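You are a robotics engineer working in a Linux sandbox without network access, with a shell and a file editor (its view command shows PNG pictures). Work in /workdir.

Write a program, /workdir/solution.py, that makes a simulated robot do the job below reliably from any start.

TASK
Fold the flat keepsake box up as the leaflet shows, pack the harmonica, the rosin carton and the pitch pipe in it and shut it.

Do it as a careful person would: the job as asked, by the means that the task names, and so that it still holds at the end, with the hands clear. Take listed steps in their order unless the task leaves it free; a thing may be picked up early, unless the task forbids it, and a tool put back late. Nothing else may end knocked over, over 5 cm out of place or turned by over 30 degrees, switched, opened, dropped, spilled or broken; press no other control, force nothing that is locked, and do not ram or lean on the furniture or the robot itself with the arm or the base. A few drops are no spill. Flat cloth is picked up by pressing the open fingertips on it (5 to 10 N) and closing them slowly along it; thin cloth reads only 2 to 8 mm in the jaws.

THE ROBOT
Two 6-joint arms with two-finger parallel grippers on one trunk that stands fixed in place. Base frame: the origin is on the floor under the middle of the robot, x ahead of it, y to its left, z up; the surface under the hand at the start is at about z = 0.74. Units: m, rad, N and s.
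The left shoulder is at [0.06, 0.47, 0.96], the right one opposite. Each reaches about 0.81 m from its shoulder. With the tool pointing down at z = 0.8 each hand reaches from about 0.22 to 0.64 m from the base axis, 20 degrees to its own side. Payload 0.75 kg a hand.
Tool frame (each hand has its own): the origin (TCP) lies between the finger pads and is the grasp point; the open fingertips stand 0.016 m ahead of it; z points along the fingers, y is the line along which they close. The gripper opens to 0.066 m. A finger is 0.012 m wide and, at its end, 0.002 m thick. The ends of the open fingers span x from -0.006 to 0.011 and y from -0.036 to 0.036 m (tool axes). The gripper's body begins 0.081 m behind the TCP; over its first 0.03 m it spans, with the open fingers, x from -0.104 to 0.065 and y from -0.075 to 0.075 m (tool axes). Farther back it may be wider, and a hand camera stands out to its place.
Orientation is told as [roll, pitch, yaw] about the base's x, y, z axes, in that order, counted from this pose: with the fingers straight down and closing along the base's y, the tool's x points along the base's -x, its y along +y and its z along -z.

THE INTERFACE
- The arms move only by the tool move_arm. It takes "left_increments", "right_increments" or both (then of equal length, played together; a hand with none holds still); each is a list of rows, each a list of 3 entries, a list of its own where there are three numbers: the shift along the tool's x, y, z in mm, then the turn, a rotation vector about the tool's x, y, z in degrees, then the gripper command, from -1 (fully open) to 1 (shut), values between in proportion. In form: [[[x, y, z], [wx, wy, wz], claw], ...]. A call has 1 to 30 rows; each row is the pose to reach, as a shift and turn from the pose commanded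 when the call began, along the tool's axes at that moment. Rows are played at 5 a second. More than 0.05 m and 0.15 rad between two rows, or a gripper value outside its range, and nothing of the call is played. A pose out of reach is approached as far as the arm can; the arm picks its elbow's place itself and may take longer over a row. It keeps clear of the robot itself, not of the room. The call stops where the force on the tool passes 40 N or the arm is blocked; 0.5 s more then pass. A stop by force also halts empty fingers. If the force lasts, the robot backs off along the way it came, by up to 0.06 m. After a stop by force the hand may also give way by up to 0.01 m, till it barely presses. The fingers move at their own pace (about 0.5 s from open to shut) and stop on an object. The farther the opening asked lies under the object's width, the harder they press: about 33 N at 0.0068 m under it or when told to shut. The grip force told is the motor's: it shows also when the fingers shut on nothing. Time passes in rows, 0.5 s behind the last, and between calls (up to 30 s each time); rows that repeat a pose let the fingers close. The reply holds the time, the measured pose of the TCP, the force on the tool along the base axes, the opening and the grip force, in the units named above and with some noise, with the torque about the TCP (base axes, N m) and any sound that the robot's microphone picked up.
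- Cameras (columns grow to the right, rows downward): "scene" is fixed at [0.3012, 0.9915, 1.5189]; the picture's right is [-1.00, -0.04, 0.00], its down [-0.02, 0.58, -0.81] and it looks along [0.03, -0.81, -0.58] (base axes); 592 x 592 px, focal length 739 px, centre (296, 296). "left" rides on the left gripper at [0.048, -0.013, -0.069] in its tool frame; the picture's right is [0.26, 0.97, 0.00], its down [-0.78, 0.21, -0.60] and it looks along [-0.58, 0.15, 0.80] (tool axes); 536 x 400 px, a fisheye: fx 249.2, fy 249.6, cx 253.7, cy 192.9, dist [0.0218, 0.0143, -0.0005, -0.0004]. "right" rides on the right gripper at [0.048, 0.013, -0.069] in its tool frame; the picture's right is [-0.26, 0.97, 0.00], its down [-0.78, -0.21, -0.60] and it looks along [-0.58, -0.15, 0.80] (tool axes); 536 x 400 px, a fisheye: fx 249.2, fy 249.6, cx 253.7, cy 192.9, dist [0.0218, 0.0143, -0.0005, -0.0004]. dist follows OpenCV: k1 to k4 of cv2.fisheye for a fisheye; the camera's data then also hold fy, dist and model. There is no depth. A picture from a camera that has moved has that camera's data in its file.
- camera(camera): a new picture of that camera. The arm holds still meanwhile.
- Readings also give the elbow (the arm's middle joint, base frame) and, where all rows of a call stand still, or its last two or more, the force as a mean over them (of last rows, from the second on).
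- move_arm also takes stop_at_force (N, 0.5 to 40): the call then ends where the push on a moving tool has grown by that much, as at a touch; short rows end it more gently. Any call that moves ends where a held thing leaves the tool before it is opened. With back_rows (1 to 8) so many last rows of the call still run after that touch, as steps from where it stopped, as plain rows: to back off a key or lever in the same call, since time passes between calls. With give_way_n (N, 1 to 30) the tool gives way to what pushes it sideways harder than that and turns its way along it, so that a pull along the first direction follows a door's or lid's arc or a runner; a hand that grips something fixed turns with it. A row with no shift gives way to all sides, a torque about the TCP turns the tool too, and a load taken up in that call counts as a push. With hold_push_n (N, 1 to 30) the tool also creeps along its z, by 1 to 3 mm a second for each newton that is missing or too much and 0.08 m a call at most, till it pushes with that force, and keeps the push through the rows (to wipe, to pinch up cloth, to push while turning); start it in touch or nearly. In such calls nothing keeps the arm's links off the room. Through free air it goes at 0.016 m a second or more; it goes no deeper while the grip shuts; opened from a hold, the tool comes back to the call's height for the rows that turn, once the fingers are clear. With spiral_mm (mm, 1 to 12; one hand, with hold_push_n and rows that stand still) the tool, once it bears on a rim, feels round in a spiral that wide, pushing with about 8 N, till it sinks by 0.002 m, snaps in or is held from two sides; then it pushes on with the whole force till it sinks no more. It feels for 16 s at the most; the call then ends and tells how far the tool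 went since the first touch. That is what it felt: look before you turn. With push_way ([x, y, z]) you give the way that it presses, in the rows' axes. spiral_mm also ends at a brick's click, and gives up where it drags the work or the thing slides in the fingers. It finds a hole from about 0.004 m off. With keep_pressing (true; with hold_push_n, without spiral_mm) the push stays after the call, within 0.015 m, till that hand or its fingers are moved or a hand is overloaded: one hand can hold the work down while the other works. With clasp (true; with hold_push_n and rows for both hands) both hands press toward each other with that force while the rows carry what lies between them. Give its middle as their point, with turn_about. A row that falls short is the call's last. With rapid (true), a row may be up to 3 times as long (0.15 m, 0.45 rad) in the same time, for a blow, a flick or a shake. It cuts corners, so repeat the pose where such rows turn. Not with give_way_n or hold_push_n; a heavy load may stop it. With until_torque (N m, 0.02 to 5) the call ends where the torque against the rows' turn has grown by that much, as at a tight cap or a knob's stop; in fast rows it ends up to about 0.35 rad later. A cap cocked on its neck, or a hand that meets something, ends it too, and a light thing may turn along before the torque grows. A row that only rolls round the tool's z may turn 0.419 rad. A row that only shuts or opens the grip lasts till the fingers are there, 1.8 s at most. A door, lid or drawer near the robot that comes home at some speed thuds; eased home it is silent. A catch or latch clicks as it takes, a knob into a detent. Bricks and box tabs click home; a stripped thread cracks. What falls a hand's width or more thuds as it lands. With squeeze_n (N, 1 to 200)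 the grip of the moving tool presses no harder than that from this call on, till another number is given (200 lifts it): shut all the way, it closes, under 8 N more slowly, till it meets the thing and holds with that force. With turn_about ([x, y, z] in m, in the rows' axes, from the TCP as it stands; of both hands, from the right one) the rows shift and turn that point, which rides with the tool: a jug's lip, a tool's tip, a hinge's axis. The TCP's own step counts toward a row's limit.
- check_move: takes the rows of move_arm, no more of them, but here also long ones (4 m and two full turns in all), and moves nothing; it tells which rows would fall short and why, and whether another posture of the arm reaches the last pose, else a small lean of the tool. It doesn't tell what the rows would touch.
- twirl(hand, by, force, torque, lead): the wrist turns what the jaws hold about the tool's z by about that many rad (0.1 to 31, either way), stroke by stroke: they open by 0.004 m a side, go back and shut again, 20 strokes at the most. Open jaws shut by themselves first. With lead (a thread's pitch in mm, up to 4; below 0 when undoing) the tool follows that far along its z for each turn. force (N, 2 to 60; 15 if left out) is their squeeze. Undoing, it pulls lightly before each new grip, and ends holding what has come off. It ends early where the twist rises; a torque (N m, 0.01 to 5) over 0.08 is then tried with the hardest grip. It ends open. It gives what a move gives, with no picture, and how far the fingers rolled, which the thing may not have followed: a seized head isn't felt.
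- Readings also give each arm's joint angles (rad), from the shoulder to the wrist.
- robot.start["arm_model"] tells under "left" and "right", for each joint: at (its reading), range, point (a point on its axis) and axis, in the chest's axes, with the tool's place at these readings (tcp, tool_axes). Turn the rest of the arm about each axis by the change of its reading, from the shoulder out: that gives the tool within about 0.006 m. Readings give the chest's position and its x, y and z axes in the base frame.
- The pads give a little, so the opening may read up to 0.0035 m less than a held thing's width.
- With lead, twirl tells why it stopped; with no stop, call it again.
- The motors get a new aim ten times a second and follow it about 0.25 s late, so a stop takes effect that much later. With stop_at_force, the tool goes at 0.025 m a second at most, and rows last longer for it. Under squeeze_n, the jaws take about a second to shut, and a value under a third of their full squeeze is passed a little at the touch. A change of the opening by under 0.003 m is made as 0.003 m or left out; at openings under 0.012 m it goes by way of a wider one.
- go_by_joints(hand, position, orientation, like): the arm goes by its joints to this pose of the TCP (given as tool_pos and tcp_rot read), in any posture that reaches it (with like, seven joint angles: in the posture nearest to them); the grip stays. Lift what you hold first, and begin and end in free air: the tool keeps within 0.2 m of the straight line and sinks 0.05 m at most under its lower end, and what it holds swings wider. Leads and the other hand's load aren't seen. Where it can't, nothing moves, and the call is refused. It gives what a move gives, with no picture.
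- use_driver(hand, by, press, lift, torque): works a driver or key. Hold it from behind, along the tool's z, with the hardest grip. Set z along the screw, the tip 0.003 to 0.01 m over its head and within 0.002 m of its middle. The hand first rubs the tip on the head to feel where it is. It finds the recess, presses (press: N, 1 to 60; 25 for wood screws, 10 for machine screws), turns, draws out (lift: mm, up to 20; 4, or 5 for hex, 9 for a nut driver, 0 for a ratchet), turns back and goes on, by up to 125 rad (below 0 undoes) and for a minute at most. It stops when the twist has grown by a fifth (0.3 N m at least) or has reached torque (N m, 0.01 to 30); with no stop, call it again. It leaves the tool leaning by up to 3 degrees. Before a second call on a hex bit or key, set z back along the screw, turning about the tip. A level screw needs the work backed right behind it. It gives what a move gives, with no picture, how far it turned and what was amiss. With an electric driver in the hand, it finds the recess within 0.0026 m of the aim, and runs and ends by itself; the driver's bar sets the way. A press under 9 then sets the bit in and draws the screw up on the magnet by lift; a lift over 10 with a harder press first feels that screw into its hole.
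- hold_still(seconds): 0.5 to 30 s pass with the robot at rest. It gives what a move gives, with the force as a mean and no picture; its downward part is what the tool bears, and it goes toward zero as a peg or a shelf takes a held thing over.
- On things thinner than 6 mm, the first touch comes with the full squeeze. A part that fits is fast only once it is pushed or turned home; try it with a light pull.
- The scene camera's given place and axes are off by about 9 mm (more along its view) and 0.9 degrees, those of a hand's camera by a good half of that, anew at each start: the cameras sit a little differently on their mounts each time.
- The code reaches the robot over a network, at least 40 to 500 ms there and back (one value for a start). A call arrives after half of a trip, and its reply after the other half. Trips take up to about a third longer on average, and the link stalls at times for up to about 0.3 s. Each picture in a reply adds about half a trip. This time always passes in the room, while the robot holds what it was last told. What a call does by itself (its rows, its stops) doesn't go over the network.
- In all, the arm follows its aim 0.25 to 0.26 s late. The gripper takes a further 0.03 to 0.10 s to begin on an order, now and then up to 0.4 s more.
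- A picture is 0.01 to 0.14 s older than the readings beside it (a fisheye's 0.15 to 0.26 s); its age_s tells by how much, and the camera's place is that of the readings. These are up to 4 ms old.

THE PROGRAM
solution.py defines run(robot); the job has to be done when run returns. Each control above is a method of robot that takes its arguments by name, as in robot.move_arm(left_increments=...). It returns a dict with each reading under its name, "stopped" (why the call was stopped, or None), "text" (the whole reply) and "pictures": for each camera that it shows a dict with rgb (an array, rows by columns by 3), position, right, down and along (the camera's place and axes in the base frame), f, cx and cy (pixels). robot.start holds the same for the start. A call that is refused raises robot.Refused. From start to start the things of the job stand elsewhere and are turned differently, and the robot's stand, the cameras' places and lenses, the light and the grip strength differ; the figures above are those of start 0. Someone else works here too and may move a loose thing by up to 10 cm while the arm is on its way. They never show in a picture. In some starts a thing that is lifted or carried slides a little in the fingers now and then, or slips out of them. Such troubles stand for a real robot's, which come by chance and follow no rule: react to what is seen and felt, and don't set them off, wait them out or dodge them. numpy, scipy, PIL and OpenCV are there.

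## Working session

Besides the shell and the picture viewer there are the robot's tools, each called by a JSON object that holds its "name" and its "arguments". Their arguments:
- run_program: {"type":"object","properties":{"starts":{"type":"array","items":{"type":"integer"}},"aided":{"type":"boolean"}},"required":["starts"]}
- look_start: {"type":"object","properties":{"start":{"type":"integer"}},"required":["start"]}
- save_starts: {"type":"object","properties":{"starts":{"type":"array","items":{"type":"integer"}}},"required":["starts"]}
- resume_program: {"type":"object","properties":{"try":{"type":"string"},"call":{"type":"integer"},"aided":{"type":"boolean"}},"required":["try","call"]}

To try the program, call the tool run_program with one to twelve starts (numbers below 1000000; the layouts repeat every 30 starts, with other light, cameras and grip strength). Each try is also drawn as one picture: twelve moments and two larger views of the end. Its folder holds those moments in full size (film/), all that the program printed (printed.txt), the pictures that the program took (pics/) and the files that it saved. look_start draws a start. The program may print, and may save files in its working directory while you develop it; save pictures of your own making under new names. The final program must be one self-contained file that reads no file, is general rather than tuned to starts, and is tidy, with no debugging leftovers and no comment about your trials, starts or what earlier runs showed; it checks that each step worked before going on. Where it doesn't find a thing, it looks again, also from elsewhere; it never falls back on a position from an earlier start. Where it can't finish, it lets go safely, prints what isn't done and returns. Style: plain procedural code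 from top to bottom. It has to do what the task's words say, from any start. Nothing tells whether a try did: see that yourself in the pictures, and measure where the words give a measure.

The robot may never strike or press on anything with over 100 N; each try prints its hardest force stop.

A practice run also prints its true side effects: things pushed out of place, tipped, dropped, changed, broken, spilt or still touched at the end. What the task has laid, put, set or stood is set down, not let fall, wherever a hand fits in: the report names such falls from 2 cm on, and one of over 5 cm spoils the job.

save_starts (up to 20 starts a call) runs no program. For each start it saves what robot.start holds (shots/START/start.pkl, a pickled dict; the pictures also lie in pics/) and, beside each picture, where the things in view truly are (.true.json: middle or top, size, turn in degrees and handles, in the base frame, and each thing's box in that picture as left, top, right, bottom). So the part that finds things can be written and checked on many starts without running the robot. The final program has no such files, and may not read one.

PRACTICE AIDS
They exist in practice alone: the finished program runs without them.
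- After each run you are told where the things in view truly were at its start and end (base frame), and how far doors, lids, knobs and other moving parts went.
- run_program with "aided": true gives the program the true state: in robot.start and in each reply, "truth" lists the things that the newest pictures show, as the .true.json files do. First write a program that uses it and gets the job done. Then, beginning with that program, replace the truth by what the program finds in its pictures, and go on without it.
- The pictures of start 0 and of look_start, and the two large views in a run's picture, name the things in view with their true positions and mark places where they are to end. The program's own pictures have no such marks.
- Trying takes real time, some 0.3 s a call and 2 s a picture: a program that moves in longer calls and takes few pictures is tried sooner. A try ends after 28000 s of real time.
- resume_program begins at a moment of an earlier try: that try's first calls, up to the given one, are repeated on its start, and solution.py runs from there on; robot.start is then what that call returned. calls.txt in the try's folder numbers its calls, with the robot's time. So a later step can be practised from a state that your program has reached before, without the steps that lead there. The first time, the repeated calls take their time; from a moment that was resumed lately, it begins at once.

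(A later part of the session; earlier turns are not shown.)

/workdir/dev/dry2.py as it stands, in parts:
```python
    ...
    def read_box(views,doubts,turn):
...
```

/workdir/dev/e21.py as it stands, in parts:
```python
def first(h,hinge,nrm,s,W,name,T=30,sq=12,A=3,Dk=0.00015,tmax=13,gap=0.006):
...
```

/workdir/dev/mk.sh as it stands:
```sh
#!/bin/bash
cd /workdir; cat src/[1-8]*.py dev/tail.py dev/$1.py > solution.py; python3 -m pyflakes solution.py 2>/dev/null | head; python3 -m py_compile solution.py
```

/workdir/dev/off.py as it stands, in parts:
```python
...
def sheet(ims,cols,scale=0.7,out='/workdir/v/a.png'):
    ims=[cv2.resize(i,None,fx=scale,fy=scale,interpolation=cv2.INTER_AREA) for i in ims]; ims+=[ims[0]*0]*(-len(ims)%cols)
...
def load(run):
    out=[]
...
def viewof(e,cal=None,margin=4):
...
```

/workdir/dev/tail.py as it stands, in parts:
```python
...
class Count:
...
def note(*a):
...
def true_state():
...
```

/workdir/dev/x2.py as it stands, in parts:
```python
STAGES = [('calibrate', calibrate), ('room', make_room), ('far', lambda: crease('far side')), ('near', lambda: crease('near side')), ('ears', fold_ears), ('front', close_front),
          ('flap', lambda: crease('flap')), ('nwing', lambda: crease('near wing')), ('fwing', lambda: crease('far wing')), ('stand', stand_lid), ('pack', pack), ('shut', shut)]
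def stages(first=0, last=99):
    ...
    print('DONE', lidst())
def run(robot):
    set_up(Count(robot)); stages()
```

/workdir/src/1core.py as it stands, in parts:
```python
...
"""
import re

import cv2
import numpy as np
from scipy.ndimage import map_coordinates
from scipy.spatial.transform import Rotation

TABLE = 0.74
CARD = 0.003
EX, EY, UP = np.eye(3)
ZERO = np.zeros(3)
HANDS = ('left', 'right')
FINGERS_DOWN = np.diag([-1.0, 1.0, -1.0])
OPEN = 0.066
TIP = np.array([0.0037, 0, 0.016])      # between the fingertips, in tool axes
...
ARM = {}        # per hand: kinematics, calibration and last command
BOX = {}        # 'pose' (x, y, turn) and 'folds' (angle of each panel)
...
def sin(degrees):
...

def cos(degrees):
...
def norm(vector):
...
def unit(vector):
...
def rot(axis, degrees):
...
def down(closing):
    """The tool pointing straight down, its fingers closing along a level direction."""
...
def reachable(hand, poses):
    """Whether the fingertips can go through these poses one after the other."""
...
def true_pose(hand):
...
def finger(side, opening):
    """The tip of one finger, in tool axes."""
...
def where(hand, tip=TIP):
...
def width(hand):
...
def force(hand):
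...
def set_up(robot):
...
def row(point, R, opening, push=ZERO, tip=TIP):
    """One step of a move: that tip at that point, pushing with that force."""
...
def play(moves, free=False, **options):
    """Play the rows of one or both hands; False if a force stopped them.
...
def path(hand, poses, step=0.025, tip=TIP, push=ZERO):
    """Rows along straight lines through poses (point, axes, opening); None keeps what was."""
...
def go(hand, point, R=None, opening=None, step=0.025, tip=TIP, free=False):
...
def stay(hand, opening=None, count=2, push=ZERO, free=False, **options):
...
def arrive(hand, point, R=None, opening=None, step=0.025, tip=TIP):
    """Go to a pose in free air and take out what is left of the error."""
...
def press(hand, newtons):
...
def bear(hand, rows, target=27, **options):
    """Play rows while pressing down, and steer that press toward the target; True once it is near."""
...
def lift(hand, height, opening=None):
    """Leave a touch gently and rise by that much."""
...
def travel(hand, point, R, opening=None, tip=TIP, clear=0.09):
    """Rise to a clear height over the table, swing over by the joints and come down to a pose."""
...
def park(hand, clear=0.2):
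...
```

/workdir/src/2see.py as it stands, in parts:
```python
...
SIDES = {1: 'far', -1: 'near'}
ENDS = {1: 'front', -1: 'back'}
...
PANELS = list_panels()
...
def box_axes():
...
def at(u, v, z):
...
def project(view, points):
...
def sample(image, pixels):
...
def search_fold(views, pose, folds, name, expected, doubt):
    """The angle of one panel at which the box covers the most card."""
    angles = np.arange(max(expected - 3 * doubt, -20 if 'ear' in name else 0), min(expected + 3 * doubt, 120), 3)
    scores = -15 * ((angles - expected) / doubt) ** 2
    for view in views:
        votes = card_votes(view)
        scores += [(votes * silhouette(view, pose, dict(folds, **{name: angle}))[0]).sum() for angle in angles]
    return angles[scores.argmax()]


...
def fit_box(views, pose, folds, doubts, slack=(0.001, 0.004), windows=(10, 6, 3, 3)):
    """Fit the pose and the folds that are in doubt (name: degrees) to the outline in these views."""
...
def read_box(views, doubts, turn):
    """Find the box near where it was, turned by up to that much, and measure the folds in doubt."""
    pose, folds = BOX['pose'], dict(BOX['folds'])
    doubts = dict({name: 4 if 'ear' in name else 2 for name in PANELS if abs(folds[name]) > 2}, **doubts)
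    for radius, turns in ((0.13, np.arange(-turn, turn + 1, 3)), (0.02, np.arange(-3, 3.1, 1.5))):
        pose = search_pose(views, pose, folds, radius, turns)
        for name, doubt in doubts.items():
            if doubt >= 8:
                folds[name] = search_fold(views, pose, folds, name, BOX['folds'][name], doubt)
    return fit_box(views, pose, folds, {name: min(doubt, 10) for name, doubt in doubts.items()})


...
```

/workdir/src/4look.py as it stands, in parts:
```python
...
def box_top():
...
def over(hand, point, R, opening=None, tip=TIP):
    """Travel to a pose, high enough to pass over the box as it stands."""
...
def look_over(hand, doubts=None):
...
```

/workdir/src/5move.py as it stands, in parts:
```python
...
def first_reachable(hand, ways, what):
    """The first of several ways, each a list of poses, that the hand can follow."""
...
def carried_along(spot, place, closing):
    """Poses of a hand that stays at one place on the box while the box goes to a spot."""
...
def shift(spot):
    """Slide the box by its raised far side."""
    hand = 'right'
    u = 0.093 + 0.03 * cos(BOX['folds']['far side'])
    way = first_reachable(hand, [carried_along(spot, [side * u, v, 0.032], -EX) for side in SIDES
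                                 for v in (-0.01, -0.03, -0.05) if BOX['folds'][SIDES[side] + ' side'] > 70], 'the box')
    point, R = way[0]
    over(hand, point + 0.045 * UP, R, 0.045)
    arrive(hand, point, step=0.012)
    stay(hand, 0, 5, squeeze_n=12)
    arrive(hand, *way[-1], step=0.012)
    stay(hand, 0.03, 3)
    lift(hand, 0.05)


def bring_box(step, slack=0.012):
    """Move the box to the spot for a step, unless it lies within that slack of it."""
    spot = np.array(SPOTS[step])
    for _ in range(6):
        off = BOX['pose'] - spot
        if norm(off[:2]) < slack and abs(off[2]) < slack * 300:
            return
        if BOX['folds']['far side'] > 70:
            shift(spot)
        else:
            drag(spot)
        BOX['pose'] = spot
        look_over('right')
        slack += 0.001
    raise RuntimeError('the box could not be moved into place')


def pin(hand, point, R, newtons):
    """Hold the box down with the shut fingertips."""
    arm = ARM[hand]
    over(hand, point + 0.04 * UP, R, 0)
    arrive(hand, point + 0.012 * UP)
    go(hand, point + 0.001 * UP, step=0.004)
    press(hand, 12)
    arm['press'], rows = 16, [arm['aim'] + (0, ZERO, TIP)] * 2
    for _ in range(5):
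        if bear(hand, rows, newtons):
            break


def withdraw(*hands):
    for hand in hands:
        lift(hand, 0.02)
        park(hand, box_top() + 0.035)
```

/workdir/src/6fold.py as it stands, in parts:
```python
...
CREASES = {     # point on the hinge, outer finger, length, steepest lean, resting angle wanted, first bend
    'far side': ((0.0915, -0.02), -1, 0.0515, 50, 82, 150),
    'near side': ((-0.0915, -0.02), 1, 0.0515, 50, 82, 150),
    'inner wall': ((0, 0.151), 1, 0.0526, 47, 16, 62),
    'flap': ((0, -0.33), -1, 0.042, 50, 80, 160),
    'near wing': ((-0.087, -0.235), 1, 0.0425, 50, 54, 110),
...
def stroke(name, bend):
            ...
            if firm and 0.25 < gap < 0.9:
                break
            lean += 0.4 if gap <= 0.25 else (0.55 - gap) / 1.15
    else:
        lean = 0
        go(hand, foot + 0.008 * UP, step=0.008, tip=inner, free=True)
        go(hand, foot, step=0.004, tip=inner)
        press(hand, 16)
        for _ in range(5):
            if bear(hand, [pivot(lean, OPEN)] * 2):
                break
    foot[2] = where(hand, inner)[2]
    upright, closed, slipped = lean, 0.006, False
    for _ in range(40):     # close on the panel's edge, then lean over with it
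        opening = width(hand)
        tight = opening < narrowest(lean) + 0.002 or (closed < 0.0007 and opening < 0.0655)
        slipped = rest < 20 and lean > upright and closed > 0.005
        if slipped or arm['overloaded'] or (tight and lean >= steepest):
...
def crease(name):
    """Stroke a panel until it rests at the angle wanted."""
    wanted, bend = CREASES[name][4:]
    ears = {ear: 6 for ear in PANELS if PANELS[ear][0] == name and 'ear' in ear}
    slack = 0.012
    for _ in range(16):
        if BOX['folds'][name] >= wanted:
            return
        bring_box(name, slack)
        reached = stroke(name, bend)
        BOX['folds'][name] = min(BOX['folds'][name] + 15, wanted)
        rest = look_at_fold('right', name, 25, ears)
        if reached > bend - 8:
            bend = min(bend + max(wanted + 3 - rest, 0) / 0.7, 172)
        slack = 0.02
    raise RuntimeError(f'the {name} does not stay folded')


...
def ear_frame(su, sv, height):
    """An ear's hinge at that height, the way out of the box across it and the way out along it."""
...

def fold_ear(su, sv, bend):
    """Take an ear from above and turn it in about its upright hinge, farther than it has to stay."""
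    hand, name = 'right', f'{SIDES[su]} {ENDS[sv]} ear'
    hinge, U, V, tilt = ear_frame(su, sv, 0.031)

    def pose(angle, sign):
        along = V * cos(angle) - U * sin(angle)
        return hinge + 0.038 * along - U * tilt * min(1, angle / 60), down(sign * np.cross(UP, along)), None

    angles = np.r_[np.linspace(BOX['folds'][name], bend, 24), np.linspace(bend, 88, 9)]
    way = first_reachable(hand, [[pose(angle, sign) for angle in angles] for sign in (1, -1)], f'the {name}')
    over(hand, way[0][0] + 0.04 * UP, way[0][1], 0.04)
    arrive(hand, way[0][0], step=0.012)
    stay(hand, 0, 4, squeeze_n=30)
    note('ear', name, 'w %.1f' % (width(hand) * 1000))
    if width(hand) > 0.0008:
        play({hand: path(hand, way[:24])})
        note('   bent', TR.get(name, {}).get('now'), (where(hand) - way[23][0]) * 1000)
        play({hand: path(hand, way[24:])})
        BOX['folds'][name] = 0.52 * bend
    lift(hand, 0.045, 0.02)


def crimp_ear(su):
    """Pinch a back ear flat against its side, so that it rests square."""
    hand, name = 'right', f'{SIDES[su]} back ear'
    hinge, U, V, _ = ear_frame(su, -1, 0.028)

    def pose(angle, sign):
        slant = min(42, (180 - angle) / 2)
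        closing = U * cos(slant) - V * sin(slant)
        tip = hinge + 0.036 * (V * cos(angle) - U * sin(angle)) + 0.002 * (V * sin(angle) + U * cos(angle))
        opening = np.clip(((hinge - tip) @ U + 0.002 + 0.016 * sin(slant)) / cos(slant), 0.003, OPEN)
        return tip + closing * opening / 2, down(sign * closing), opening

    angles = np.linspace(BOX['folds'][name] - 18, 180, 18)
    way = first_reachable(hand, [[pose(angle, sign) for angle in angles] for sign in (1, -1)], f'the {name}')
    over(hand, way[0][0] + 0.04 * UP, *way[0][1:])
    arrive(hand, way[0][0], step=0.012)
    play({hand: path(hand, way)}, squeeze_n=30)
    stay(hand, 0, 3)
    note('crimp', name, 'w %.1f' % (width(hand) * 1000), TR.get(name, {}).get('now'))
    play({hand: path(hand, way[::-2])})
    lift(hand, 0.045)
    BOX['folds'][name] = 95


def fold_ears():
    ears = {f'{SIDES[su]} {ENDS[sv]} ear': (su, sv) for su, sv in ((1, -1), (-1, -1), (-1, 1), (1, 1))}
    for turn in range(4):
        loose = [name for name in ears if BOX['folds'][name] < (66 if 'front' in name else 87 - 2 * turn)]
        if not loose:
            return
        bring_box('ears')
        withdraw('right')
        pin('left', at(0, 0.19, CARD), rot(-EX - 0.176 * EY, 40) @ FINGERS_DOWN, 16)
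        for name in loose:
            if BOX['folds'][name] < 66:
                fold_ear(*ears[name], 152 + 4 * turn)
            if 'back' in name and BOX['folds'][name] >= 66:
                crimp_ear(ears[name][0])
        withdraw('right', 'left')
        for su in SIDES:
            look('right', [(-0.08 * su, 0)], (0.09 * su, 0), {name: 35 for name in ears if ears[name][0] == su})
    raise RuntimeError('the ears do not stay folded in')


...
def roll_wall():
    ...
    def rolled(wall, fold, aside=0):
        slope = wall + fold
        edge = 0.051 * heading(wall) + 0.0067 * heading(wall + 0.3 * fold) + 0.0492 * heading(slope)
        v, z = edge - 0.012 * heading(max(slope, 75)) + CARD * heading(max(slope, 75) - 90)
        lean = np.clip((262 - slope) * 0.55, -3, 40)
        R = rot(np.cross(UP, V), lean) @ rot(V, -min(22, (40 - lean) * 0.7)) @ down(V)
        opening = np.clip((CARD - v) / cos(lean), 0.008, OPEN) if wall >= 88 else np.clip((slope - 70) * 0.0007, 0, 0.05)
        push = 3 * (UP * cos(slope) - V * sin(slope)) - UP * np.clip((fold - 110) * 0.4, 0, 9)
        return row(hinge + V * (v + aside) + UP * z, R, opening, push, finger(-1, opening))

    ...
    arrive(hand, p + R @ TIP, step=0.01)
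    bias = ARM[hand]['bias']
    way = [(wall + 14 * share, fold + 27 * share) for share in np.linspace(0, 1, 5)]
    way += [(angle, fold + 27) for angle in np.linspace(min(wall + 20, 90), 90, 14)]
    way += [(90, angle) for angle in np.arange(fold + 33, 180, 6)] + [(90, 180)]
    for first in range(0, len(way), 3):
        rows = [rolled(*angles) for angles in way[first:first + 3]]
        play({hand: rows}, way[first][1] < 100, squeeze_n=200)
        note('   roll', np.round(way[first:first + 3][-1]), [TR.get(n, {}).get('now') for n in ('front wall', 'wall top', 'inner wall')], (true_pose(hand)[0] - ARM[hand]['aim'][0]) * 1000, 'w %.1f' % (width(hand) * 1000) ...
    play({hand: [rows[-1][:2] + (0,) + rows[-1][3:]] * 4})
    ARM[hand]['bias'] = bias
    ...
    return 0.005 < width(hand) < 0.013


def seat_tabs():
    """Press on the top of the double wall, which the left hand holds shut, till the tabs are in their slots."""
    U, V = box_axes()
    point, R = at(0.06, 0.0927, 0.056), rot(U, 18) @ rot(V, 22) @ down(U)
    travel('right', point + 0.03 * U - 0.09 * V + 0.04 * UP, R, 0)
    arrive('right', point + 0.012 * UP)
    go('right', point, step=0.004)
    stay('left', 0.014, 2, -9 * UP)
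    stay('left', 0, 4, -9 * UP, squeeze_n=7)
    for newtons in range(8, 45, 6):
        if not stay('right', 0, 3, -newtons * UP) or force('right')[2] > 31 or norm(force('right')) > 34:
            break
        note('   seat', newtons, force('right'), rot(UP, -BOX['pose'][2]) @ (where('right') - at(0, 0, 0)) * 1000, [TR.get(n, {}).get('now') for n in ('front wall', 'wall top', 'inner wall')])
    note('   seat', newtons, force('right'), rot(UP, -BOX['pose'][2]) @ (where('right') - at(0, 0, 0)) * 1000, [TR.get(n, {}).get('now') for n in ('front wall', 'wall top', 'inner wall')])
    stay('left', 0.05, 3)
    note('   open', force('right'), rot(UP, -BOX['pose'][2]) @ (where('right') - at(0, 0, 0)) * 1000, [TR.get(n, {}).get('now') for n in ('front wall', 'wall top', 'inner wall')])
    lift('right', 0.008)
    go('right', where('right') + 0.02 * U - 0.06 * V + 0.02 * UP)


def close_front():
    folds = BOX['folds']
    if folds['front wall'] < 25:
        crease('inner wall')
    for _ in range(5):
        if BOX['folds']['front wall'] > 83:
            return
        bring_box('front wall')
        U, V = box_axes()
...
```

View /workdir/v/a.png

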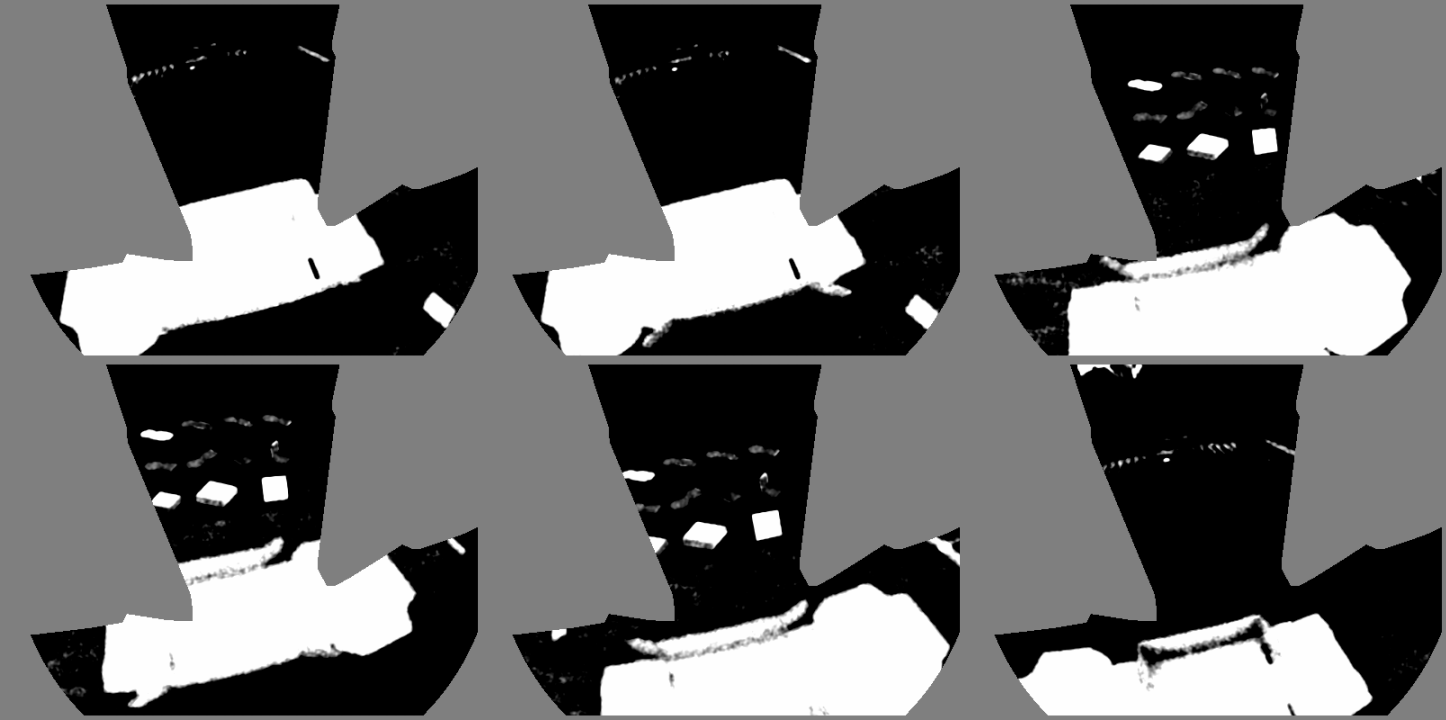

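```bash
cd /workdir; cat > /tmp/a.py <<'E'
exec(open('dev/off.py').read())
L=load('065_start7')
ims=[]
for e in L:
    if e['n'] in (296,498,530,800):
        v=viewof(e); tr=e['truth']; b=tr['flat keepsake box']
        folds={k:tr[k]['now'] for k in PANELS if k in tr and 'now' in tr[k]}; folds['floor']=0
        pose=np.r_[b['centre'][:2],b['yaw']%360-180]
        f=fit_box([v],pose+[-.0025,-.003,0],folds,{}); V=f['view']; BOX['pose']=f['pose']
        su=-1 if e['n']==498 else 1
        def col(P): 
            p=project(V,np.array(P)); c=np.array([sample(V['rgb'][...,k],p) for k in range(3)]).mean(1); l=np.log(c+8); return c.round(), round(l[1]-l[2],2), round(l[0]-l[1],2)
        print(e['n'],ARM['right']['yellows'])
        for z in (0.008,0.016,0.025,0.035,0.045): print('  side z',z,col([at(su*0.091,w,z) for w in np.linspace(-.07,.07,9)]))
        print('  floor',col([at(0,w,0.003) for w in np.linspace(-.07,.07,9)])); print('  table',col([at(0.2,w,0) for w in np.linspace(-.07,.07,9)]),col([at(0.12,w,0) for w in np.linspace(.19,.22,9)]))
        c=project(V,at(su*0.07,0,0.02)[None])[0].astype(int)
        im=np.clip(v['rgb']*1.4,0,255).astype(np.uint8)[max(c[1]-75,0):max(c[1]-75,0)+150,c[0]-140:c[0]+140][::-1,::-1]; ims.append(cv2.resize(im,(840,450),interpolation=cv2.INTER_CUBIC))
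sheet(ims,2,0.9)
E
python3 /tmp/a.py
```

```text
296 [np.float32(0.17167124), np.float32(0.34322903)]
  side z 0.008 (array([98., 80., 60.], dtype=float32), np.float32(0.25), np.float32(0.19))
  side z 0.016 (array([106.,  87.,  64.], dtype=float32), np.float32(0.27), np.float32(0.18))
  side z 0.025 (array([116.,  94.,  68.], dtype=float32), np.float32(0.29), np.float32(0.2))
  side z 0.035 (array([126., 103.,  74.], dtype=float32), np.float32(0.3), np.float32(0.19))
  side z 0.045 (array([132., 108.,  77.], dtype=float32), np.float32(0.31), np.float32(0.19))
  floor (array([176., 147., 101.], dtype=float32), np.float32(0.35), np.float32(0.17))
  table (array([84., 67., 55.], dtype=float32), np.float32(0.18), np.float32(0.21)) (array([94., 75., 60.], dtype=float32), np.float32(0.2), np.float32(0.2))
498 [np.float32(0.17167124), np.float32(0.34322903)]
  side z 0.008 (array([76., 61., 48.], dtype=float32), np.float32(0.22), np.float32(0.18))
  side z 0.016 (array([81., 65., 49.], dtype=float32), np.float32(0.25), np.float32(0.2))
  side z 0.025 (array([89., 71., 51.], dtype=float32), np.float32(0.28), np.float32(0.2))
  side z 0.035 (array([96., 77., 54.], dtype=float32), np.float32(0.31), np.float32(0.21))
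  side z 0.045 (array([103.,  82.,  58.], dtype=float32), np.float32(0.31), np.float32(0.21))
  floor (array([187., 156., 108.], dtype=float32), np.float32(0.35), np.float32(0.17))
  table (array([0., 0., 0.], dtype=float32), np.float32(0.0), np.float32(0.0)) (array([42., 33., 27.], dtype=float32), np.float32(0.16), np.float32(0.19))
530 [np.float32(0.17167124), np.float32(0.34322903)]
  side z 0.008 (array([107.,  88.,  65.], dtype=float32), np.float32(0.26), np.float32(0.18))
  side z 0.016 (array([114.,  93.,  69.], dtype=float32), np.float32(0.28), np.float32(0.19))
  side z 0.025 (array([124., 101.,  73.], dtype=float32), np.float32(0.29), np.float32(0.2))
  side z 0.035 (array([134., 108.,  78.], dtype=float32), np.float32(0.31), np.float32(0.2))
  side z 0.045 (array([139., 113.,  80.], dtype=float32), np.float32(0.32), np.float32(0.2))
  floor (array([184., 153., 106.], dtype=float32), np.float32(0.35), np.float32(0.17))
  table (array([96., 77., 62.], dtype=float32), np.float32(0.19), np.float32(0.21)) (array([99., 78., 62.], dtype=float32), np.float32(0.21), np.float32(0.22))
800 [np.float32(0.17167124), np.float32(0.34322903)]
  side z 0.008 (array([101.,  82.,  61.], dtype=float32), np.float32(0.27), np.float32(0.19))
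  side z 0.016 (array([104.,  85.,  62.], dtype=float32), np.float32(0.28), np.float32(0.19))
  side z 0.025 (array([107.,  87.,  64.], dtype=float32), np.float32(0.28), np.float32(0.19))
  side z 0.035 (array([112.,  91.,  66.], dtype=float32), np.float32(0.29), np.float32(0.19))
  side z 0.045 (array([116.,  94.,  68.], dtype=float32), np.float32(0.3), np.float32(0.19))
  floor (array([164., 136.,  92.], dtype=float32), np.float32(0.36), np.float32(0.18))
  table (array([77., 63., 52.], dtype=float32), np.float32(0.17), np.float32(0.18)) (array([61., 53., 48.], dtype=float32), np.float32(0.09), np.float32(0.12))
```

View /workdir/v/a.png

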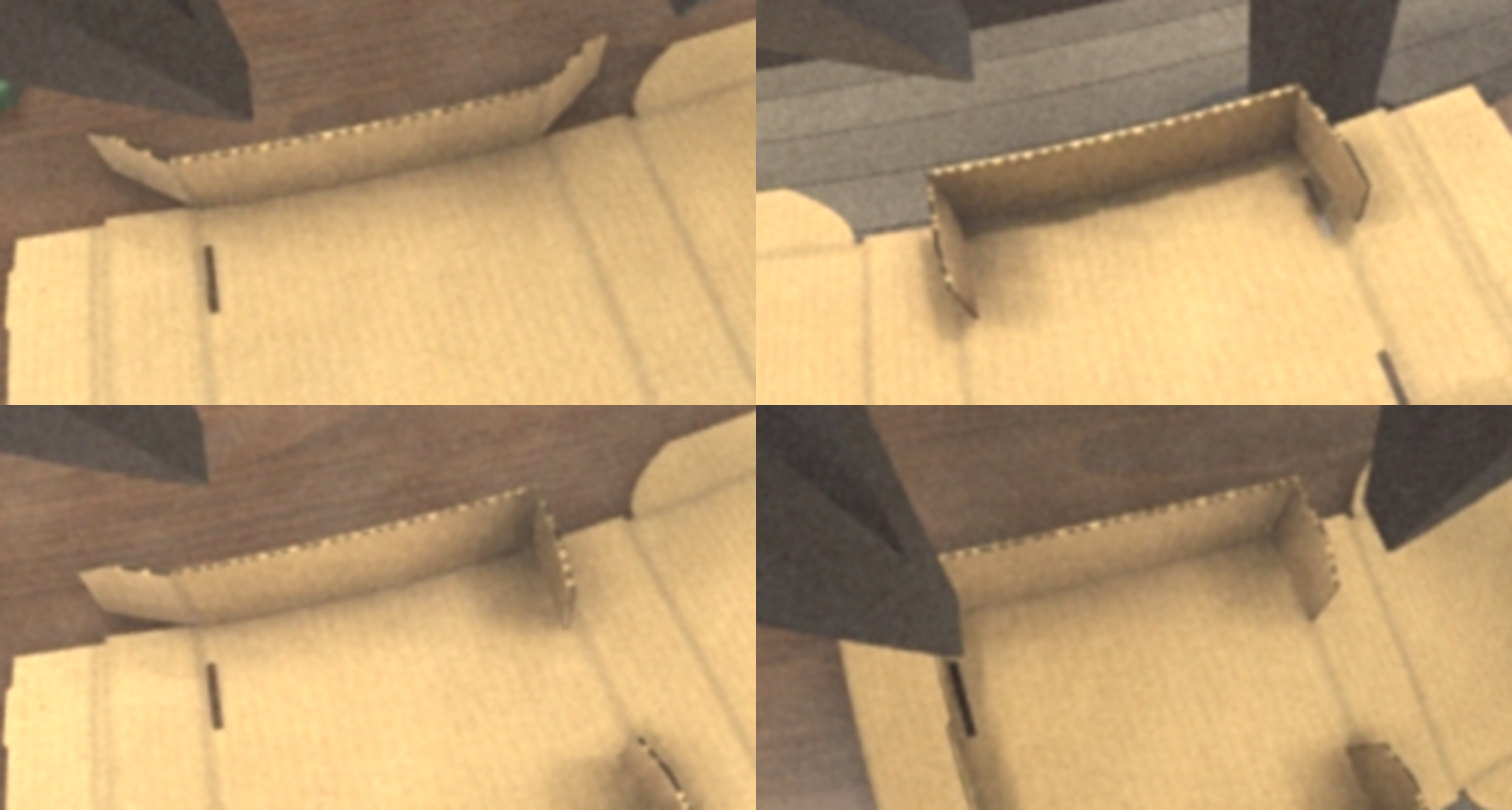

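```bash
cd /workdir; cp -r src dev/src_bak2; python3 - <<'E'
import re
def sub(f,a,b):
    s=open(f).read(); assert s.count(a)==1,(f,a,s.count(a)); open(f,'w').write(s.replace(a,b))
def func(f,name,new):
    s=open(f).read(); m=re.search(r'^def %s\(.*?(?=^\S|\Z)'%name,s[s.index('def %s('%name):].replace('def %s('%name,'def %s('%name,1),re.S|re.M)
    i=s.index('def %s('%name); j=re.search(r'\n\n\n|\n*\Z',s[i:]).start()+i
    open(f,'w').write(s[:i]+new.strip('\n')+s[j:])
open('dev/ed.py','w').write('''import re
def sub(f,a,b):
    f='/workdir/src/'+f; s=open(f).read(); assert s.count(a)==1,(f,a,s.count(a)); open(f,'w').write(s.replace(a,b))
def func(f,name,new):
    f='/workdir/src/'+f; s=open(f).read(); i=s.index('def %s('%name); j=re.search(r'\\n\\n\\n|\\n*\\Z',s[i:]).start()+i
    open(f,'w').write(s[:i]+new.strip('\\n')+s[j:])
''')
E
python3 - <<'E'
exec(open('/workdir/dev/ed.py').read())
func('5move.py','drag','''
def pin(hand, point, R, newtons):
    """Hold the box down with the shut fingertips."""
    arm = ARM[hand]
    over(hand, point + 0.04 * UP, R, 0)
    arrive(hand, point + 0.012 * UP)
    go(hand, point + 0.001 * UP, step=0.004)
    press(hand, 12)
    arm['press'], rows = 16, [arm['aim'] + (0, ZERO, TIP)] * 2
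    for _ in range(5):
        if bear(hand, rows, newtons):
            break


def withdraw(*hands):
    for hand in hands:
        lift(hand, 0.02)
        park(hand, box_top() + 0.035)


def drag_ways(hand, spot, rows):
    """Ways for one hand's fingertips to stay on the flat box while it goes to a spot, the most upright first."""
    across = unit(np.cross(UP, ARM[hand]['shoulder'] - at(0, rows[0], 0)))
    return [[(point, rot(across, lean) @ down(sign * across)) for point, _ in carried_along(spot, [u, v, CARD], EY)]
            for lean in (0, 20, 35) for v in rows for u in (0, 0.06, -0.06) for sign in (-1, 1)]


def drag(spot):
    """Slide the flat box under the fingertips; it takes both hands to turn it."""
    ways = {}
    if abs(spot[2] - BOX['pose'][2]) > 2:
        ways = {'left': way for way in drag_ways('left', spot, (0.18,))[::-1] if reachable('left', way)}
    if not ways:
        spot = np.r_[spot[:2], BOX['pose'][2]]
    rows = (-0.2, -0.12) if ways else (-0.06, -0.12, -0.2)
    ways['right'] = first_reachable('right', drag_ways('right', spot, rows), 'the flat box')
    withdraw('right')
    for hand, way in ways.items():
        pin(hand, *way[0], 16)
    note('drag', list(ways), [(force(h), ARM[h]['press']) for h in ways])
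    play({hand: [row(point, R, 0, 5.5 * unit(way[-1][0] - way[0][0] + 1e-6) - ARM[hand]['press'] * UP) for point, R in way]
          for hand, way in ways.items()})
    note('   dragged', [(force(h), (where(h) - ways[h][-1][0]) * 1000) for h in ways])
    withdraw(*ways)
    BOX['pose'] = spot
''')
s=open('/workdir/src/5move.py').read(); i=s.rindex('\n\n\ndef pin('); open('/workdir/src/5move.py','w').write(s[:i]+'\n')
sub('5move.py','''    stay(hand, 0.03, 3)
    lift(hand, 0.05)
''','''    stay(hand, 0.03, 3)
    lift(hand, 0.05)
    BOX['pose'] = spot
''')
sub('5move.py','''        BOX['pose'] = spot
        look_over''','''        look_over''')
sub('2see.py',"-20 if 'ear' in name","-45 if 'ear' in name")
sub('2see.py',"scores = -15 * ((angles - expected) / doubt) ** 2","scores = -8 * ((angles - expected) / doubt) ** 2")
sub('6fold.py',"47, 16, 62)","47, 14, 150)")
sub('6fold.py',"'far side': ((0.0915, -0.02), -1, 0.0515, 50, 82, 150)","'far side': ((0.0915, -0.02), -1, 0.0515, 50, 80, 152)")
sub('6fold.py',"'near side': ((-0.0915, -0.02), 1, 0.0515, 50, 82, 150)","'near side': ((-0.0915, -0.02), 1, 0.0515, 50, 80, 152)")
sub('6fold.py','''        BOX['folds'][name] = min(BOX['folds'][name] + 15, wanted)
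''','''        BOX['folds'][name] = max(min(BOX['folds'][name] + 15, wanted), 0.54 * reached)
        for ear in ears:        # bent this far, a side presses its ears outward on the floor
            BOX['folds'][ear] = min(BOX['folds'][ear], 2 * (146 - reached))
''')
func('6fold.py','fold_ear','''
def dip(hand, point, R, opening, height):
    """Come down from that height over a point, the fingers round a panel; False if they landed on it."""
    over(hand, point + (height + 0.012) * UP, R, opening)
    arrive(hand, point + height * UP)
    return go(hand, point, step=0.008) and where(hand)[2] < point[2] + 0.006


def holds_card(hand, layers=1):
    """Whether the fingers are where they should be, with that much card between them."""
    return abs(width(hand) - 0.0052 * layers + 0.0028) < 0.0013 * layers and norm(true_pose(hand)[0] - ARM[hand]['aim'][0]) < 0.014


def fold_ear(su, sv, bend):
    """Take an ear from above and turn it in about its upright hinge, farther than it has to stay."""
    hand, name = 'right', f'{SIDES[su]} {ENDS[sv]} ear'
    hinge, U, V, tilt = ear_frame(su, sv, 0.031)

    def pose(angle, sign):
        along = V * cos(angle) - U * sin(angle)
        return hinge + 0.038 * along - U * tilt * min(1, angle / 60), down(sign * np.cross(UP, along)), None

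    angles = np.r_[np.linspace(max(BOX['folds'][name], -12), bend, 24), np.linspace(bend, 88, 9)]
    way = first_reachable(hand, [[pose(angle, sign) for angle in angles] for sign in (1, -1)], f'the {name}')
    if dip(hand, *way[0][:2], 0.06, 0.028) and stay(hand, 0, 5, squeeze_n=30) and holds_card(hand):
        play({hand: path(hand, way[:24])})
        note('   bent', TR.get(name, {}).get('now'), (where(hand) - way[23][0]) * 1000)
        if play({hand: path(hand, way[24:])}) and holds_card(hand):
            BOX['folds'][name] = 0.52 * bend
    note('ear', name, 'w %.1f' % (width(hand) * 1000), BOX['folds'][name], (true_pose(hand)[0] - ARM[hand]['aim'][0]) * 1000)
    lift(hand, 0.045, 0.02)
''')
sub('6fold.py','''    over(hand, way[0][0] + 0.04 * UP, *way[0][1:])
    arrive(hand, way[0][0], step=0.012)
    play({hand: path(hand, way)}, squeeze_n=30)
    stay(hand, 0, 3)
    note('crimp', name, 'w %.1f' % (width(hand) * 1000), TR.get(name, {}).get('now'))
    play({hand: path(hand, way[::-2])})
    lift(hand, 0.045)
    BOX['folds'][name] = 95
''','''    if dip(hand, *way[0], 0.031):
        play({hand: path(hand, way)}, squeeze_n=30)
        if stay(hand, 0, 3) and holds_card(hand, 2):
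            BOX['folds'][name] = 96
        note('crimp', name, 'w %.1f' % (width(hand) * 1000), TR.get(name, {}).get('now'), (true_pose(hand)[0] - ARM[hand]['aim'][0]) * 1000)
        play({hand: path(hand, way[::-2])})
    lift(hand, 0.045)
''')
sub('6fold.py',"(66 if 'front' in name else 87 - 2 * turn)]","(66 if 'front' in name else 87)]")
sub('6fold.py','''    for turn in range(4):
        loose''','''    for _ in range(5):
        loose''')
sub('6fold.py',"fold_ear(*ears[name], 152 + 4 * turn)","fold_ear(*ears[name], 152)")
sub('6fold.py',"{name: 35 for name in ears if ears[name][0] == su})","""
                 {name: 30 for name in ears if ears[name][0] == su and BOX['folds'][name] < 66})""")
sub('6fold.py',"(0.09 * su, 0), \n","(0.11 * su, 0),\n")
sub('2see.py',"{name: 4 if 'ear' in name else 2 for name in PANELS if abs(folds[name]) > 2}","{name: 2 for name in PANELS if abs(folds[name]) > 2 and not ('ear' in name and folds[name] > 66)}")
sub('6fold.py',"""        opening = np.clip((CARD - v) / cos(lean), 0.008, OPEN) if wall >= 88 else np.clip((slope - 70) * 0.0007, 0, 0.05)
""","""        to_wall = np.clip((CARD - v * sin(wall) + z * cos(wall)) / sin(wall + lean), 0.008, OPEN)
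        opening = to_wall if wall >= 88 else np.clip((slope - 70) * 0.0007, 0, to_wall)
""")
sub('6fold.py',"UP * z, R, opening, push","UP * max(z, 0.002), R, opening, push")
func('6fold.py','seat_tabs','''
def seat_tabs():
    """Press on the top of the double wall, which the left hand holds shut, till the tabs are in their slots."""
    stay('left', 0.014, 2, -9 * UP)
    stay('left', 0, 4, -9 * UP, squeeze_n=7)
    U, V = box_axes()
    BOX['pose'][:2] += V[:2] * ((where('left') - at(0, 0.0933, 0)) @ V)
    R = rot(U, 12) @ rot(V, 22) @ down(U)
    travel('right', at(0.09, 0, 0.096), R, 0)
    for aside in (0, 0.005, -0.005, 0.01, -0.01):
        point = at(0.06, 0.0925 + aside, 0.052)
        arrive('right', point + 0.014 * UP)
        go('right', point, step=0.003)
        for newtons in range(5, 48, 6):
            note('   seat', newtons, force('right'), rot(UP, -BOX['pose'][2]) @ (where('right') - at(0, 0, 0)) * 1000, rot(UP, -BOX['pose'][2]) @ (where('left') - at(0, 0, 0)) * 1000, frontst())
            if not stay('right', 0, 3, -newtons * UP) or where('right')[2] < point[2] - 0.005:
                break
            if force('right')[2] > 29 or norm(force('right')) > 33:
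                break
        note('   seat', newtons, force('right'), rot(UP, -BOX['pose'][2]) @ (where('right') - at(0, 0, 0)) * 1000, frontst())
        if where('right')[2] >= point[2] - 0.005:
            break
        lift('right', 0.02)
    stay('left', 0.05, 3)
    note('   open', force('right'), rot(UP, -BOX['pose'][2]) @ (where('right') - at(0, 0, 0)) * 1000, frontst())
    lift('right', 0.008)
    go('right', where('right') + 0.02 * U - 0.06 * V + 0.02 * UP)
''')
s=open('/workdir/src/6fold.py').read().replace("[TR.get(n, {}).get('now') for n in ('front wall', 'wall top', 'inner wall')]","frontst()"); open('/workdir/src/6fold.py','w').write(s)
open('/workdir/dev/tail.py','a').write('''def frontst():
    t = true_state()
    return '' if not t else '%s %s' % ([t[1].get(k, 0) for k in ('front wall', 'wall top', 'inner wall')], t[0])
''')
E
cat > /tmp/a.py <<'E'
exec(open('dev/off.py').read())
L={e['n']:e for e in load('065_start7')}
for ns,name,reached in (((262,266),'far side',152),((292,296),'far side',162),((395,399),'near side',152),((426,430),'near side',155),((222,226),'far side',0),((364,368),'near side',0)):
    vs=[viewof(L[n]) for n in ns]; tr=L[ns[1]]['truth']
    if reached: BOX['folds'][name]=0.54*reached
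    ears={k:6 for k in PANELS if PANELS[k][0]==name and 'ear' in k}
    for k in ears: BOX['folds'][k]=min(0,2*(146-reached))
    f=read_box(vs,dict(ears,**{name:25}),12); b=tr['flat keepsake box']
    print(ns,round(f['share'],2),(f['pose']-np.r_[b['centre'][:2],b['yaw']%360-180])*[1e3,1e3,1],{k:(round(f['folds'][k]),round(tr[k]['now'])) for k in f['doubts']})
for n,su in ((495,1),(530,1),(498,-1)):
    v=viewof(L[n]); tr=L[n]['truth']; d={k:30 for k in PANELS if 'ear' in k and k.startswith(SIDES[su])}
    for k in d: BOX['folds'][k]=-5
    f=read_box([v],d,12); print(n,round(f['share'],2),{k:(round(f['folds'][k]),round(tr[k]['now'])) for k in f['doubts']})
E
python3 /tmp/a.py; sed -n 1,60p dev/dry2.py
```

```text
(262, 266) 0.92 [-4.76 -2.39 -0.62] {'far side': (80, 82), 'far front ear': (-6, -10), 'far back ear': (-6, -10)}
(292, 296) 0.76 [-2.29 -3.2  -0.6 ] {'far side': (87, 89), 'far front ear': (-35, -33), 'far back ear': (-33, -33)}
(395, 399) 0.87 [-0.59 -3.91 -1.21] {'far side': (91, 89), 'near front ear': (-18, -12), 'near back ear': (-13, -12), 'near side': (80, 83)}
(426, 430) 0.87 [-3.45 -3.53 -0.16] {'far side': (89, 89), 'near front ear': (-24, -22), 'near back ear': (-22, -22), 'near side': (86, 88)}
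(222, 226) 0.95 [-1.57 -2.3  -0.28] {'far side': (71, 73), 'far front ear': (2, -1), 'far back ear': (3, -1)}
(364, 368) 0.91 [-2.51 -4.02 -0.15] {'far side': (88, 89), 'near side': (67, 69), 'near front ear': (3, 0), 'near back ear': (4, 0)}
495 0.9 {'far side': (88, 88), 'far front ear': (-19, -20), 'far back ear': (-20, -22)}
530 0.86 {'far side': (84, 84), 'far front ear': (-20, -20), 'far back ear': (84, 96)}
498 0.81 {'far side': (87, 88), 'far back ear': (-20, -22), 'near side': (-22, 87), 'near wing': (4, 0), 'near front ear': (-31, 79), 'near back ear': (-46, 96)}
"""Kinematic dry run of all steps with scripted sight: reach and clearance from the leaflet."""
import sys,pickle,json,os,traceback
import numpy as np, cv2
from scipy.spatial.transform import Rotation as Rot
code=compile(open('/workdir/solution.py').read(),'/workdir/solution.py','exec'); os.makedirs('/tmp/dry',exist_ok=True); os.chdir('/tmp/dry')
def one(n,seed,first,last,noise):
    rng=np.random.default_rng(seed); st=pickle.load(open(f'/workdir/shots/{n}/start.pkl','rb'))
    tr={t['name']:t for c in ('scene','left','right') for t in json.load(open(f'/workdir/shots/{n}/pics/000_{c}.true.json'))['things']}
    G={}; exec(code,G); M={}; exec(code,M); lf=tr.get('box leaflet',dict(centre=[2,2],yaw=90,size=[0.42,0.193,0.265])); near={}
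    RL=M['rot'](M['UP'],lf['yaw']); cl=np.r_[lf['centre'][:2],0.74]; sz=np.array(lf['size']); ax=int(np.argmin(sz[:2]))
    body=np.array([(x,y,z) for x,s,z in ((0.028,0.075,-0.1),(-0.028,0.075,-0.1),(-0.104,0.024,-0.1),(0.065,0.03,-0.07),(0,0.036,0.016),(0.03,0.066,-0.04),(-0.025,0.066,-0.05),(0,0.03,-0.25)) for y in (s,-s)])
    class Robot:
        class Refused(Exception): pass
        start=st
        def __init__(s):
            M['set_up'](s); s.r=dict(st); s.cmd={h:M['ARM'][h]['command'] for h in M['HANDS']}; s.q={h:M['ARM'][h]['q'] for h in M['HANDS']}; s.n=0; s.pts={}
        def move_arm(s,**k):
            s.r=dict(s.r); s.n+=1; s.r['clock']+=0.5+0.2*max(len(v) for kk,v in k.items() if 'incr' in kk)
            for h in M['HANDS']:
                rows=k.get(h+'_increments')
                if not rows: continue
                p0,R0=s.cmd[h]; prev=s.cmd[h]; assert len(rows)<=30
                for d,w,g in rows:
                    cur=(p0+R0@np.array(d)/1000,R0@M['matrix'](np.radians(w)))
                    assert np.linalg.norm(cur[0]-prev[0])<0.05 and np.linalg.norm(M['rotvec'](cur[1]@prev[1].T))<0.15 and -1<=g<=1,('row too long',h,cur[0]-prev[0])
                    prev=cur; P=cur[0]+body@cur[1].T; L=(P-cl)@RL; L=abs(L); hz=P[:,2]-0.74
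                    gap=np.maximum.reduce([L[:,1-ax]-sz[1-ax]/2,L[:,ax]-sz[ax]/2*(1-hz/sz[2]),hz-sz[2]]).min(); tag='>'.join([f.name for f in traceback.extract_stack(limit=12) if 'solution' in f.filename and f.name not in ('g','play','stages','<lambda>','go','travel','stay','bear')][-3:]) if (d,w,g)==tuple(rows[0]) else tag
                    if gap<0.012: near[tag,h,'leaflet']=min(near.get((tag,h,'leaflet'),1),gap)
                    s.pts[h]=P
                    if len(s.pts)==2 and len([x for x in k if 'incr' in x])==1:
                        gap=np.linalg.norm(s.pts['left'][:,None]-s.pts['right'][None],axis=2).min()
                        if gap<0.05: near[tag,h,'hand']=min(near.get((tag,h,'hand'),1),gap)
                    if P[:,0].min()<0.17: near[tag,h,'trunk']=min(near.get((tag,h,'trunk'),1),P[:,0].min())
                    r=np.linalg.norm(cur[0]-0.2*cur[1][:,2]-M['ARM'][h]['shoulder'])
                    if r>0.6: near[tag,h,'reach']=max(near.get((tag,h,'reach'),0),r)
                    qc=M['inverse'](h,*cur,s.q[h])[0]; qc=qc-M['SAG']*M['forward'](h,qc)[2][2]; s.q[h]=np.clip(s.q[h],qc-M['FRICTION'],qc+M['FRICTION'])
                s.cmd[h]=cur; a=G['ARM'][h]; qq=s.q[h] if not a['strain'].any() else s.q[h]-a['strain']; p,R,_=M['forward'](h,qq)
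                s.r[h+'_tool_pos']=list(p); s.r[h+'_tcp_rot']=list(Rot.from_matrix(R@M['FINGERS_DOWN']).as_euler('xyz')); s.r[h+'_joint angles']=list(np.insert(qq,2,0)); s.r[h+"_grip_width"]=max((1-g)*0.033,0.002); s.r[h+'_ft_force']=[0,0,a.get('press',0)]
            return s.r
    b=tr['flat keepsake box']; BOX=G['BOX']; TH={k:[np.r_[tr[k]['centre'][:2],0.74],M['rot'](M['UP'],tr[k]['yaw'])[:,0]] for k in G['THINGS']}; cnt={}
    def cal(): BOX.update(pose=np.r_[b['centre'][:2],b['yaw']%360-180],folds=dict(M['FLAT'])); G['park']('right'); G['park']('left')
    def read_box(views,doubts,turn):
        f=dict(BOX['folds']); pose=BOX['pose'].copy()
        for k,d in doubts.items():
            if d==25 and k in G['CREASES']: f[k]=min(f[k]+20,G['CREASES'][k][4]+3)
            if k=='front wall' and d==30: cnt[k]=cnt.get(k,0)+1; f[k]=90 if cnt[k]>seed%2 else 52
        if doubts.get('lid')==15: cnt['lid']=cnt.get('lid',0)+1; f.update({'back wall':50,'lid':30} if cnt['lid']<=seed%2 else {})
        if doubts.get('lid')==10 and doubts.get('flap')==8: f['lid']=89
        if not doubts: a=rng.uniform(0,7); pose=pose+noise*np.r_[np.cos(a)*0.0115,np.sin(a)*0.0115,rng.choice([-3.5,3.5])]
        return dict(pose=pose,folds=f,share=1,error=np.zeros(3),doubts={})
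    G.update(take_view=lambda h: G['stay'](h),read_box=read_box,noted=lambda *a:0,note=lambda *a:0,ck=lambda *a:0,holds=lambda n:True,say=lambda *a: print(*[l[:150] for l in a[0].split('\n') if 'File' in l and 'line' in l][1:]))
    def match(views,name,low,high,cell):
        if name in G['SEEN']: TH[name]=G['SEEN'][name]
        return (0.9,*TH[name])
    G['match_thing']=match; rw=G['roll_wall']; G['roll_wall']=lambda: rw() or True
    rk=G['draw_nearer']; G['draw_nearer']=lambda n: (print(' rake',n,G['NOW']['tag']),rk(n))
    S=G['STAGES']; S[0]=('calibrate',cal)
    if first>1: S[1]=('room',lambda: (G['SEEN'].update(TH)))
    if last=='shut':
        def jump(): BOX.update(pose=np.array(G['SPOTS']['shut']),folds=dict({k:90 for k in M['FLAT']},**{'back wall':18,'lid':2,'far wing':58,'near wing':58}))
```

```bash
cd /workdir; python3 - <<'E'
exec(open('/workdir/dev/ed.py').read())
sub('2see.py',"-45 if 'ear' in name","-45 if name.endswith('ear')")
sub('2see.py',"not ('ear' in name and","not (name.endswith('ear') and")
sub('6fold.py',"PANELS[ear][0] == name and 'ear' in ear","PANELS[ear][0] == name and ear.endswith('ear')")
sub('6fold.py',"-1, 0.0515, 50, 80, 152)","-1, 0.0515, 50, 79, 152)")
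sub('6fold.py'," 1, 0.0515, 50, 80, 152)"," 1, 0.0515, 50, 79, 152)")
E
grep -n "'ear' in" src/*.py
cat > dev/x4.py <<'E'
def trial(name, want, squeeze, T=27):
    hand, arm = 'right', ARM['right']
    place, side, length, steepest = CREASES[name][:4]
    hinge, out = at(*place, CARD), np.array(PANELS[name][2]) @ box_axes()
    behind = OPEN - length - 0.006
    inner, outer, foot = finger(-side, OPEN), finger(side, OPEN), hinge - out * behind
    def leaning(lean): return rot(np.cross(out, UP), lean) @ down(side * out)
    def pivot(lean, opening, asked=None, push=ZERO, back=0):
        point = foot - out * back + UP * 0.002 * sin(max(lean, 0))
        return row(point, leaning(lean), opening if asked is None else asked, push, finger(-side, opening))
    arm.update(press=22, overloaded=False)
    over(hand, foot + 0.03 * UP, leaning(0), OPEN, inner)
    beside = foot + out * OPEN - CARD * UP
    arrive(hand, beside + 0.012 * UP, leaning(-6), tip=outer)
    go(hand, beside, step=0.004, tip=outer)
    play({hand: [row(beside, leaning(-6), OPEN, -UP * newtons, outer) for newtons in (6, 12, 18, 24)]})
    table, lean = where(hand, outer)[2], -2.2
    msg = 'table %.1f F %.0f |' % ((table - TABLE) * 1000, force(hand)[2])
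    foot[2] = table + CARD
    for k in range(12):
        firm = bear(hand, [pivot(lean, OPEN)] * 2, T)
        gap = (where(hand, outer)[2] - table) * 1000
        if firm and abs(gap - want) < 0.3: break
        lean += np.clip((want - gap) / 1.15, -1, 1)
    msg += ' n%d lean %.1f gap %.2f inner %.2f u %.1f F %.0f |' % (k, lean, gap, (where(hand, inner)[2] - table) * 1000, (where(hand, inner) - hinge) @ out * 1000, force(hand)[2])
    foot[2] = where(hand, inner)[2]
    upright, closed = lean, 0.006
    for _ in range(12):
        opening = width(hand)
        tight = (closed < 0.0007 and opening < 0.0655)
        if lean > upright + 9 or opening < 0.05: break
        leans = np.linspace(lean, lean + 5, 4)[1:] if tight or lean > upright else [lean] * 2
        lean = leans[-1]; asked = opening - 0.008
        bear(hand, [pivot(each, max(asked, opening - closed), asked) for each in leans], T, squeeze_n=squeeze)
        closed = max(opening - width(hand), 0)
        msg += ' (%.0f w%.1f g%.1f u%.1f a%.1f)' % (lean - upright, width(hand) * 1000, (where(hand, finger(side, width(hand)))[2] - table) * 1000, (where(hand, finger(-side, width(hand))) - hinge) @ out * 1000, TR[name]['now'])
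    note('TRIAL', want, squeeze, T, msg)
    arm['press'] = 15; opening = width(hand)
    bear(hand, [pivot(lean, min(OPEN, opening + d)) for d in (0.004, 0.008, 0.012)])
    lift(hand, 0.03, OPEN)
def trials():
    for group in (((0.55, 11), (0.0, 11), (1.2, 11)), ((0.55, 7), (0.55, 16), (0.55, 22)), ((-0.5, 16), (1.8, 16), (0.55, 11))):
        bring_box('far side')
        for g, s in group: trial('far side', g, s)
        look_over('right')
STAGES.insert(2, ('trials', trials))
def run(robot):
    set_up(Count(robot)); stages()
E
python3 - <<'E'
s=open('/workdir/dev/x2.py').read(); i=s.index('def run(')
open('/workdir/dev/tail.py','a').write(s[:i]); open('/workdir/dev/x2.py','w').write(s[i:])
E
dev/mk.sh x2; sed -n 60,90p dev/dry2.py; sed -i "s/holds=lambda n:True,/holds=lambda n:True,holds_card=lambda *a:True,/" dev/dry2.py; (timeout 550 python3 dev/dry2.py box 12 24 29 9 2>&1 | cut -c1-220 | tail -40)
```

```text
        def jump(): BOX.update(pose=np.array(G['SPOTS']['shut']),folds=dict({k:90 for k in M['FLAT']},**{'back wall':18,'lid':2,'far wing':58,'near wing':58}))
        S[1:]=[('jump',jump),('stand',G['stand_lid']),('shut',G['shut'])]
    if last=='items':
        def jump(): BOX.update(pose=np.array(G['SPOTS']['shut']),folds=dict({k:90 for k in M['FLAT']},**{'back wall':37,'lid':8}))
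        S[2:]=[('jump',jump),('pack',G['pack'])]
    exec(os.environ.get('PRE',''),G); r=Robot(); G['set_up'](r); G['stages'](); print(n,seed,r.n,'moves %.0f s'%r.r['clock'],{' '.join(map(str,k)):round(float(v),3) for k,v in near.items()},flush=True)
for a in sys.argv[2:]:
    one(int(a)%30,int(a),2 if sys.argv[1]=='box' else 0,sys.argv[1],float(os.environ.get('NOISE',1)))
DONE 
12 12 830 moves 1439 s {'crease>stroke right trunk': 0.163, 'fold_ear>dip>over right hand': 0.025, 'fold_ear>dip>arrive right hand': 0.038, 'fold_ears>fold_ear>dip right hand': 0.021, 'fold_ears>fold_ear right hand': 0.0
  File "/workdir/solution.py", line 1245, in fold_ears   File "/workdir/solution.py", line 1201, in fold_ear   File "/workdir/solution.py", line 975, in first_reachable
FAILED ears RuntimeError('the right hand cannot reach the near front ear')
24 24 286 moves 473 s {'crease>stroke right trunk': 0.161}
  File "/workdir/solution.py", line 1245, in fold_ears   File "/workdir/solution.py", line 1201, in fold_ear   File "/workdir/solution.py", line 975, in first_reachable
FAILED ears RuntimeError('the right hand cannot reach the near front ear')
29 29 271 moves 447 s {}
DONE 
9 9 937 moves 1616 s {'crease>stroke>over right leaflet': 0.01, 'crease>stroke>arrive right leaflet': -0.015, 'crease>stroke right leaflet': -0.02, 'crease>stroke>lift right leaflet': 0.004, 'crease>stroke>press right le
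```

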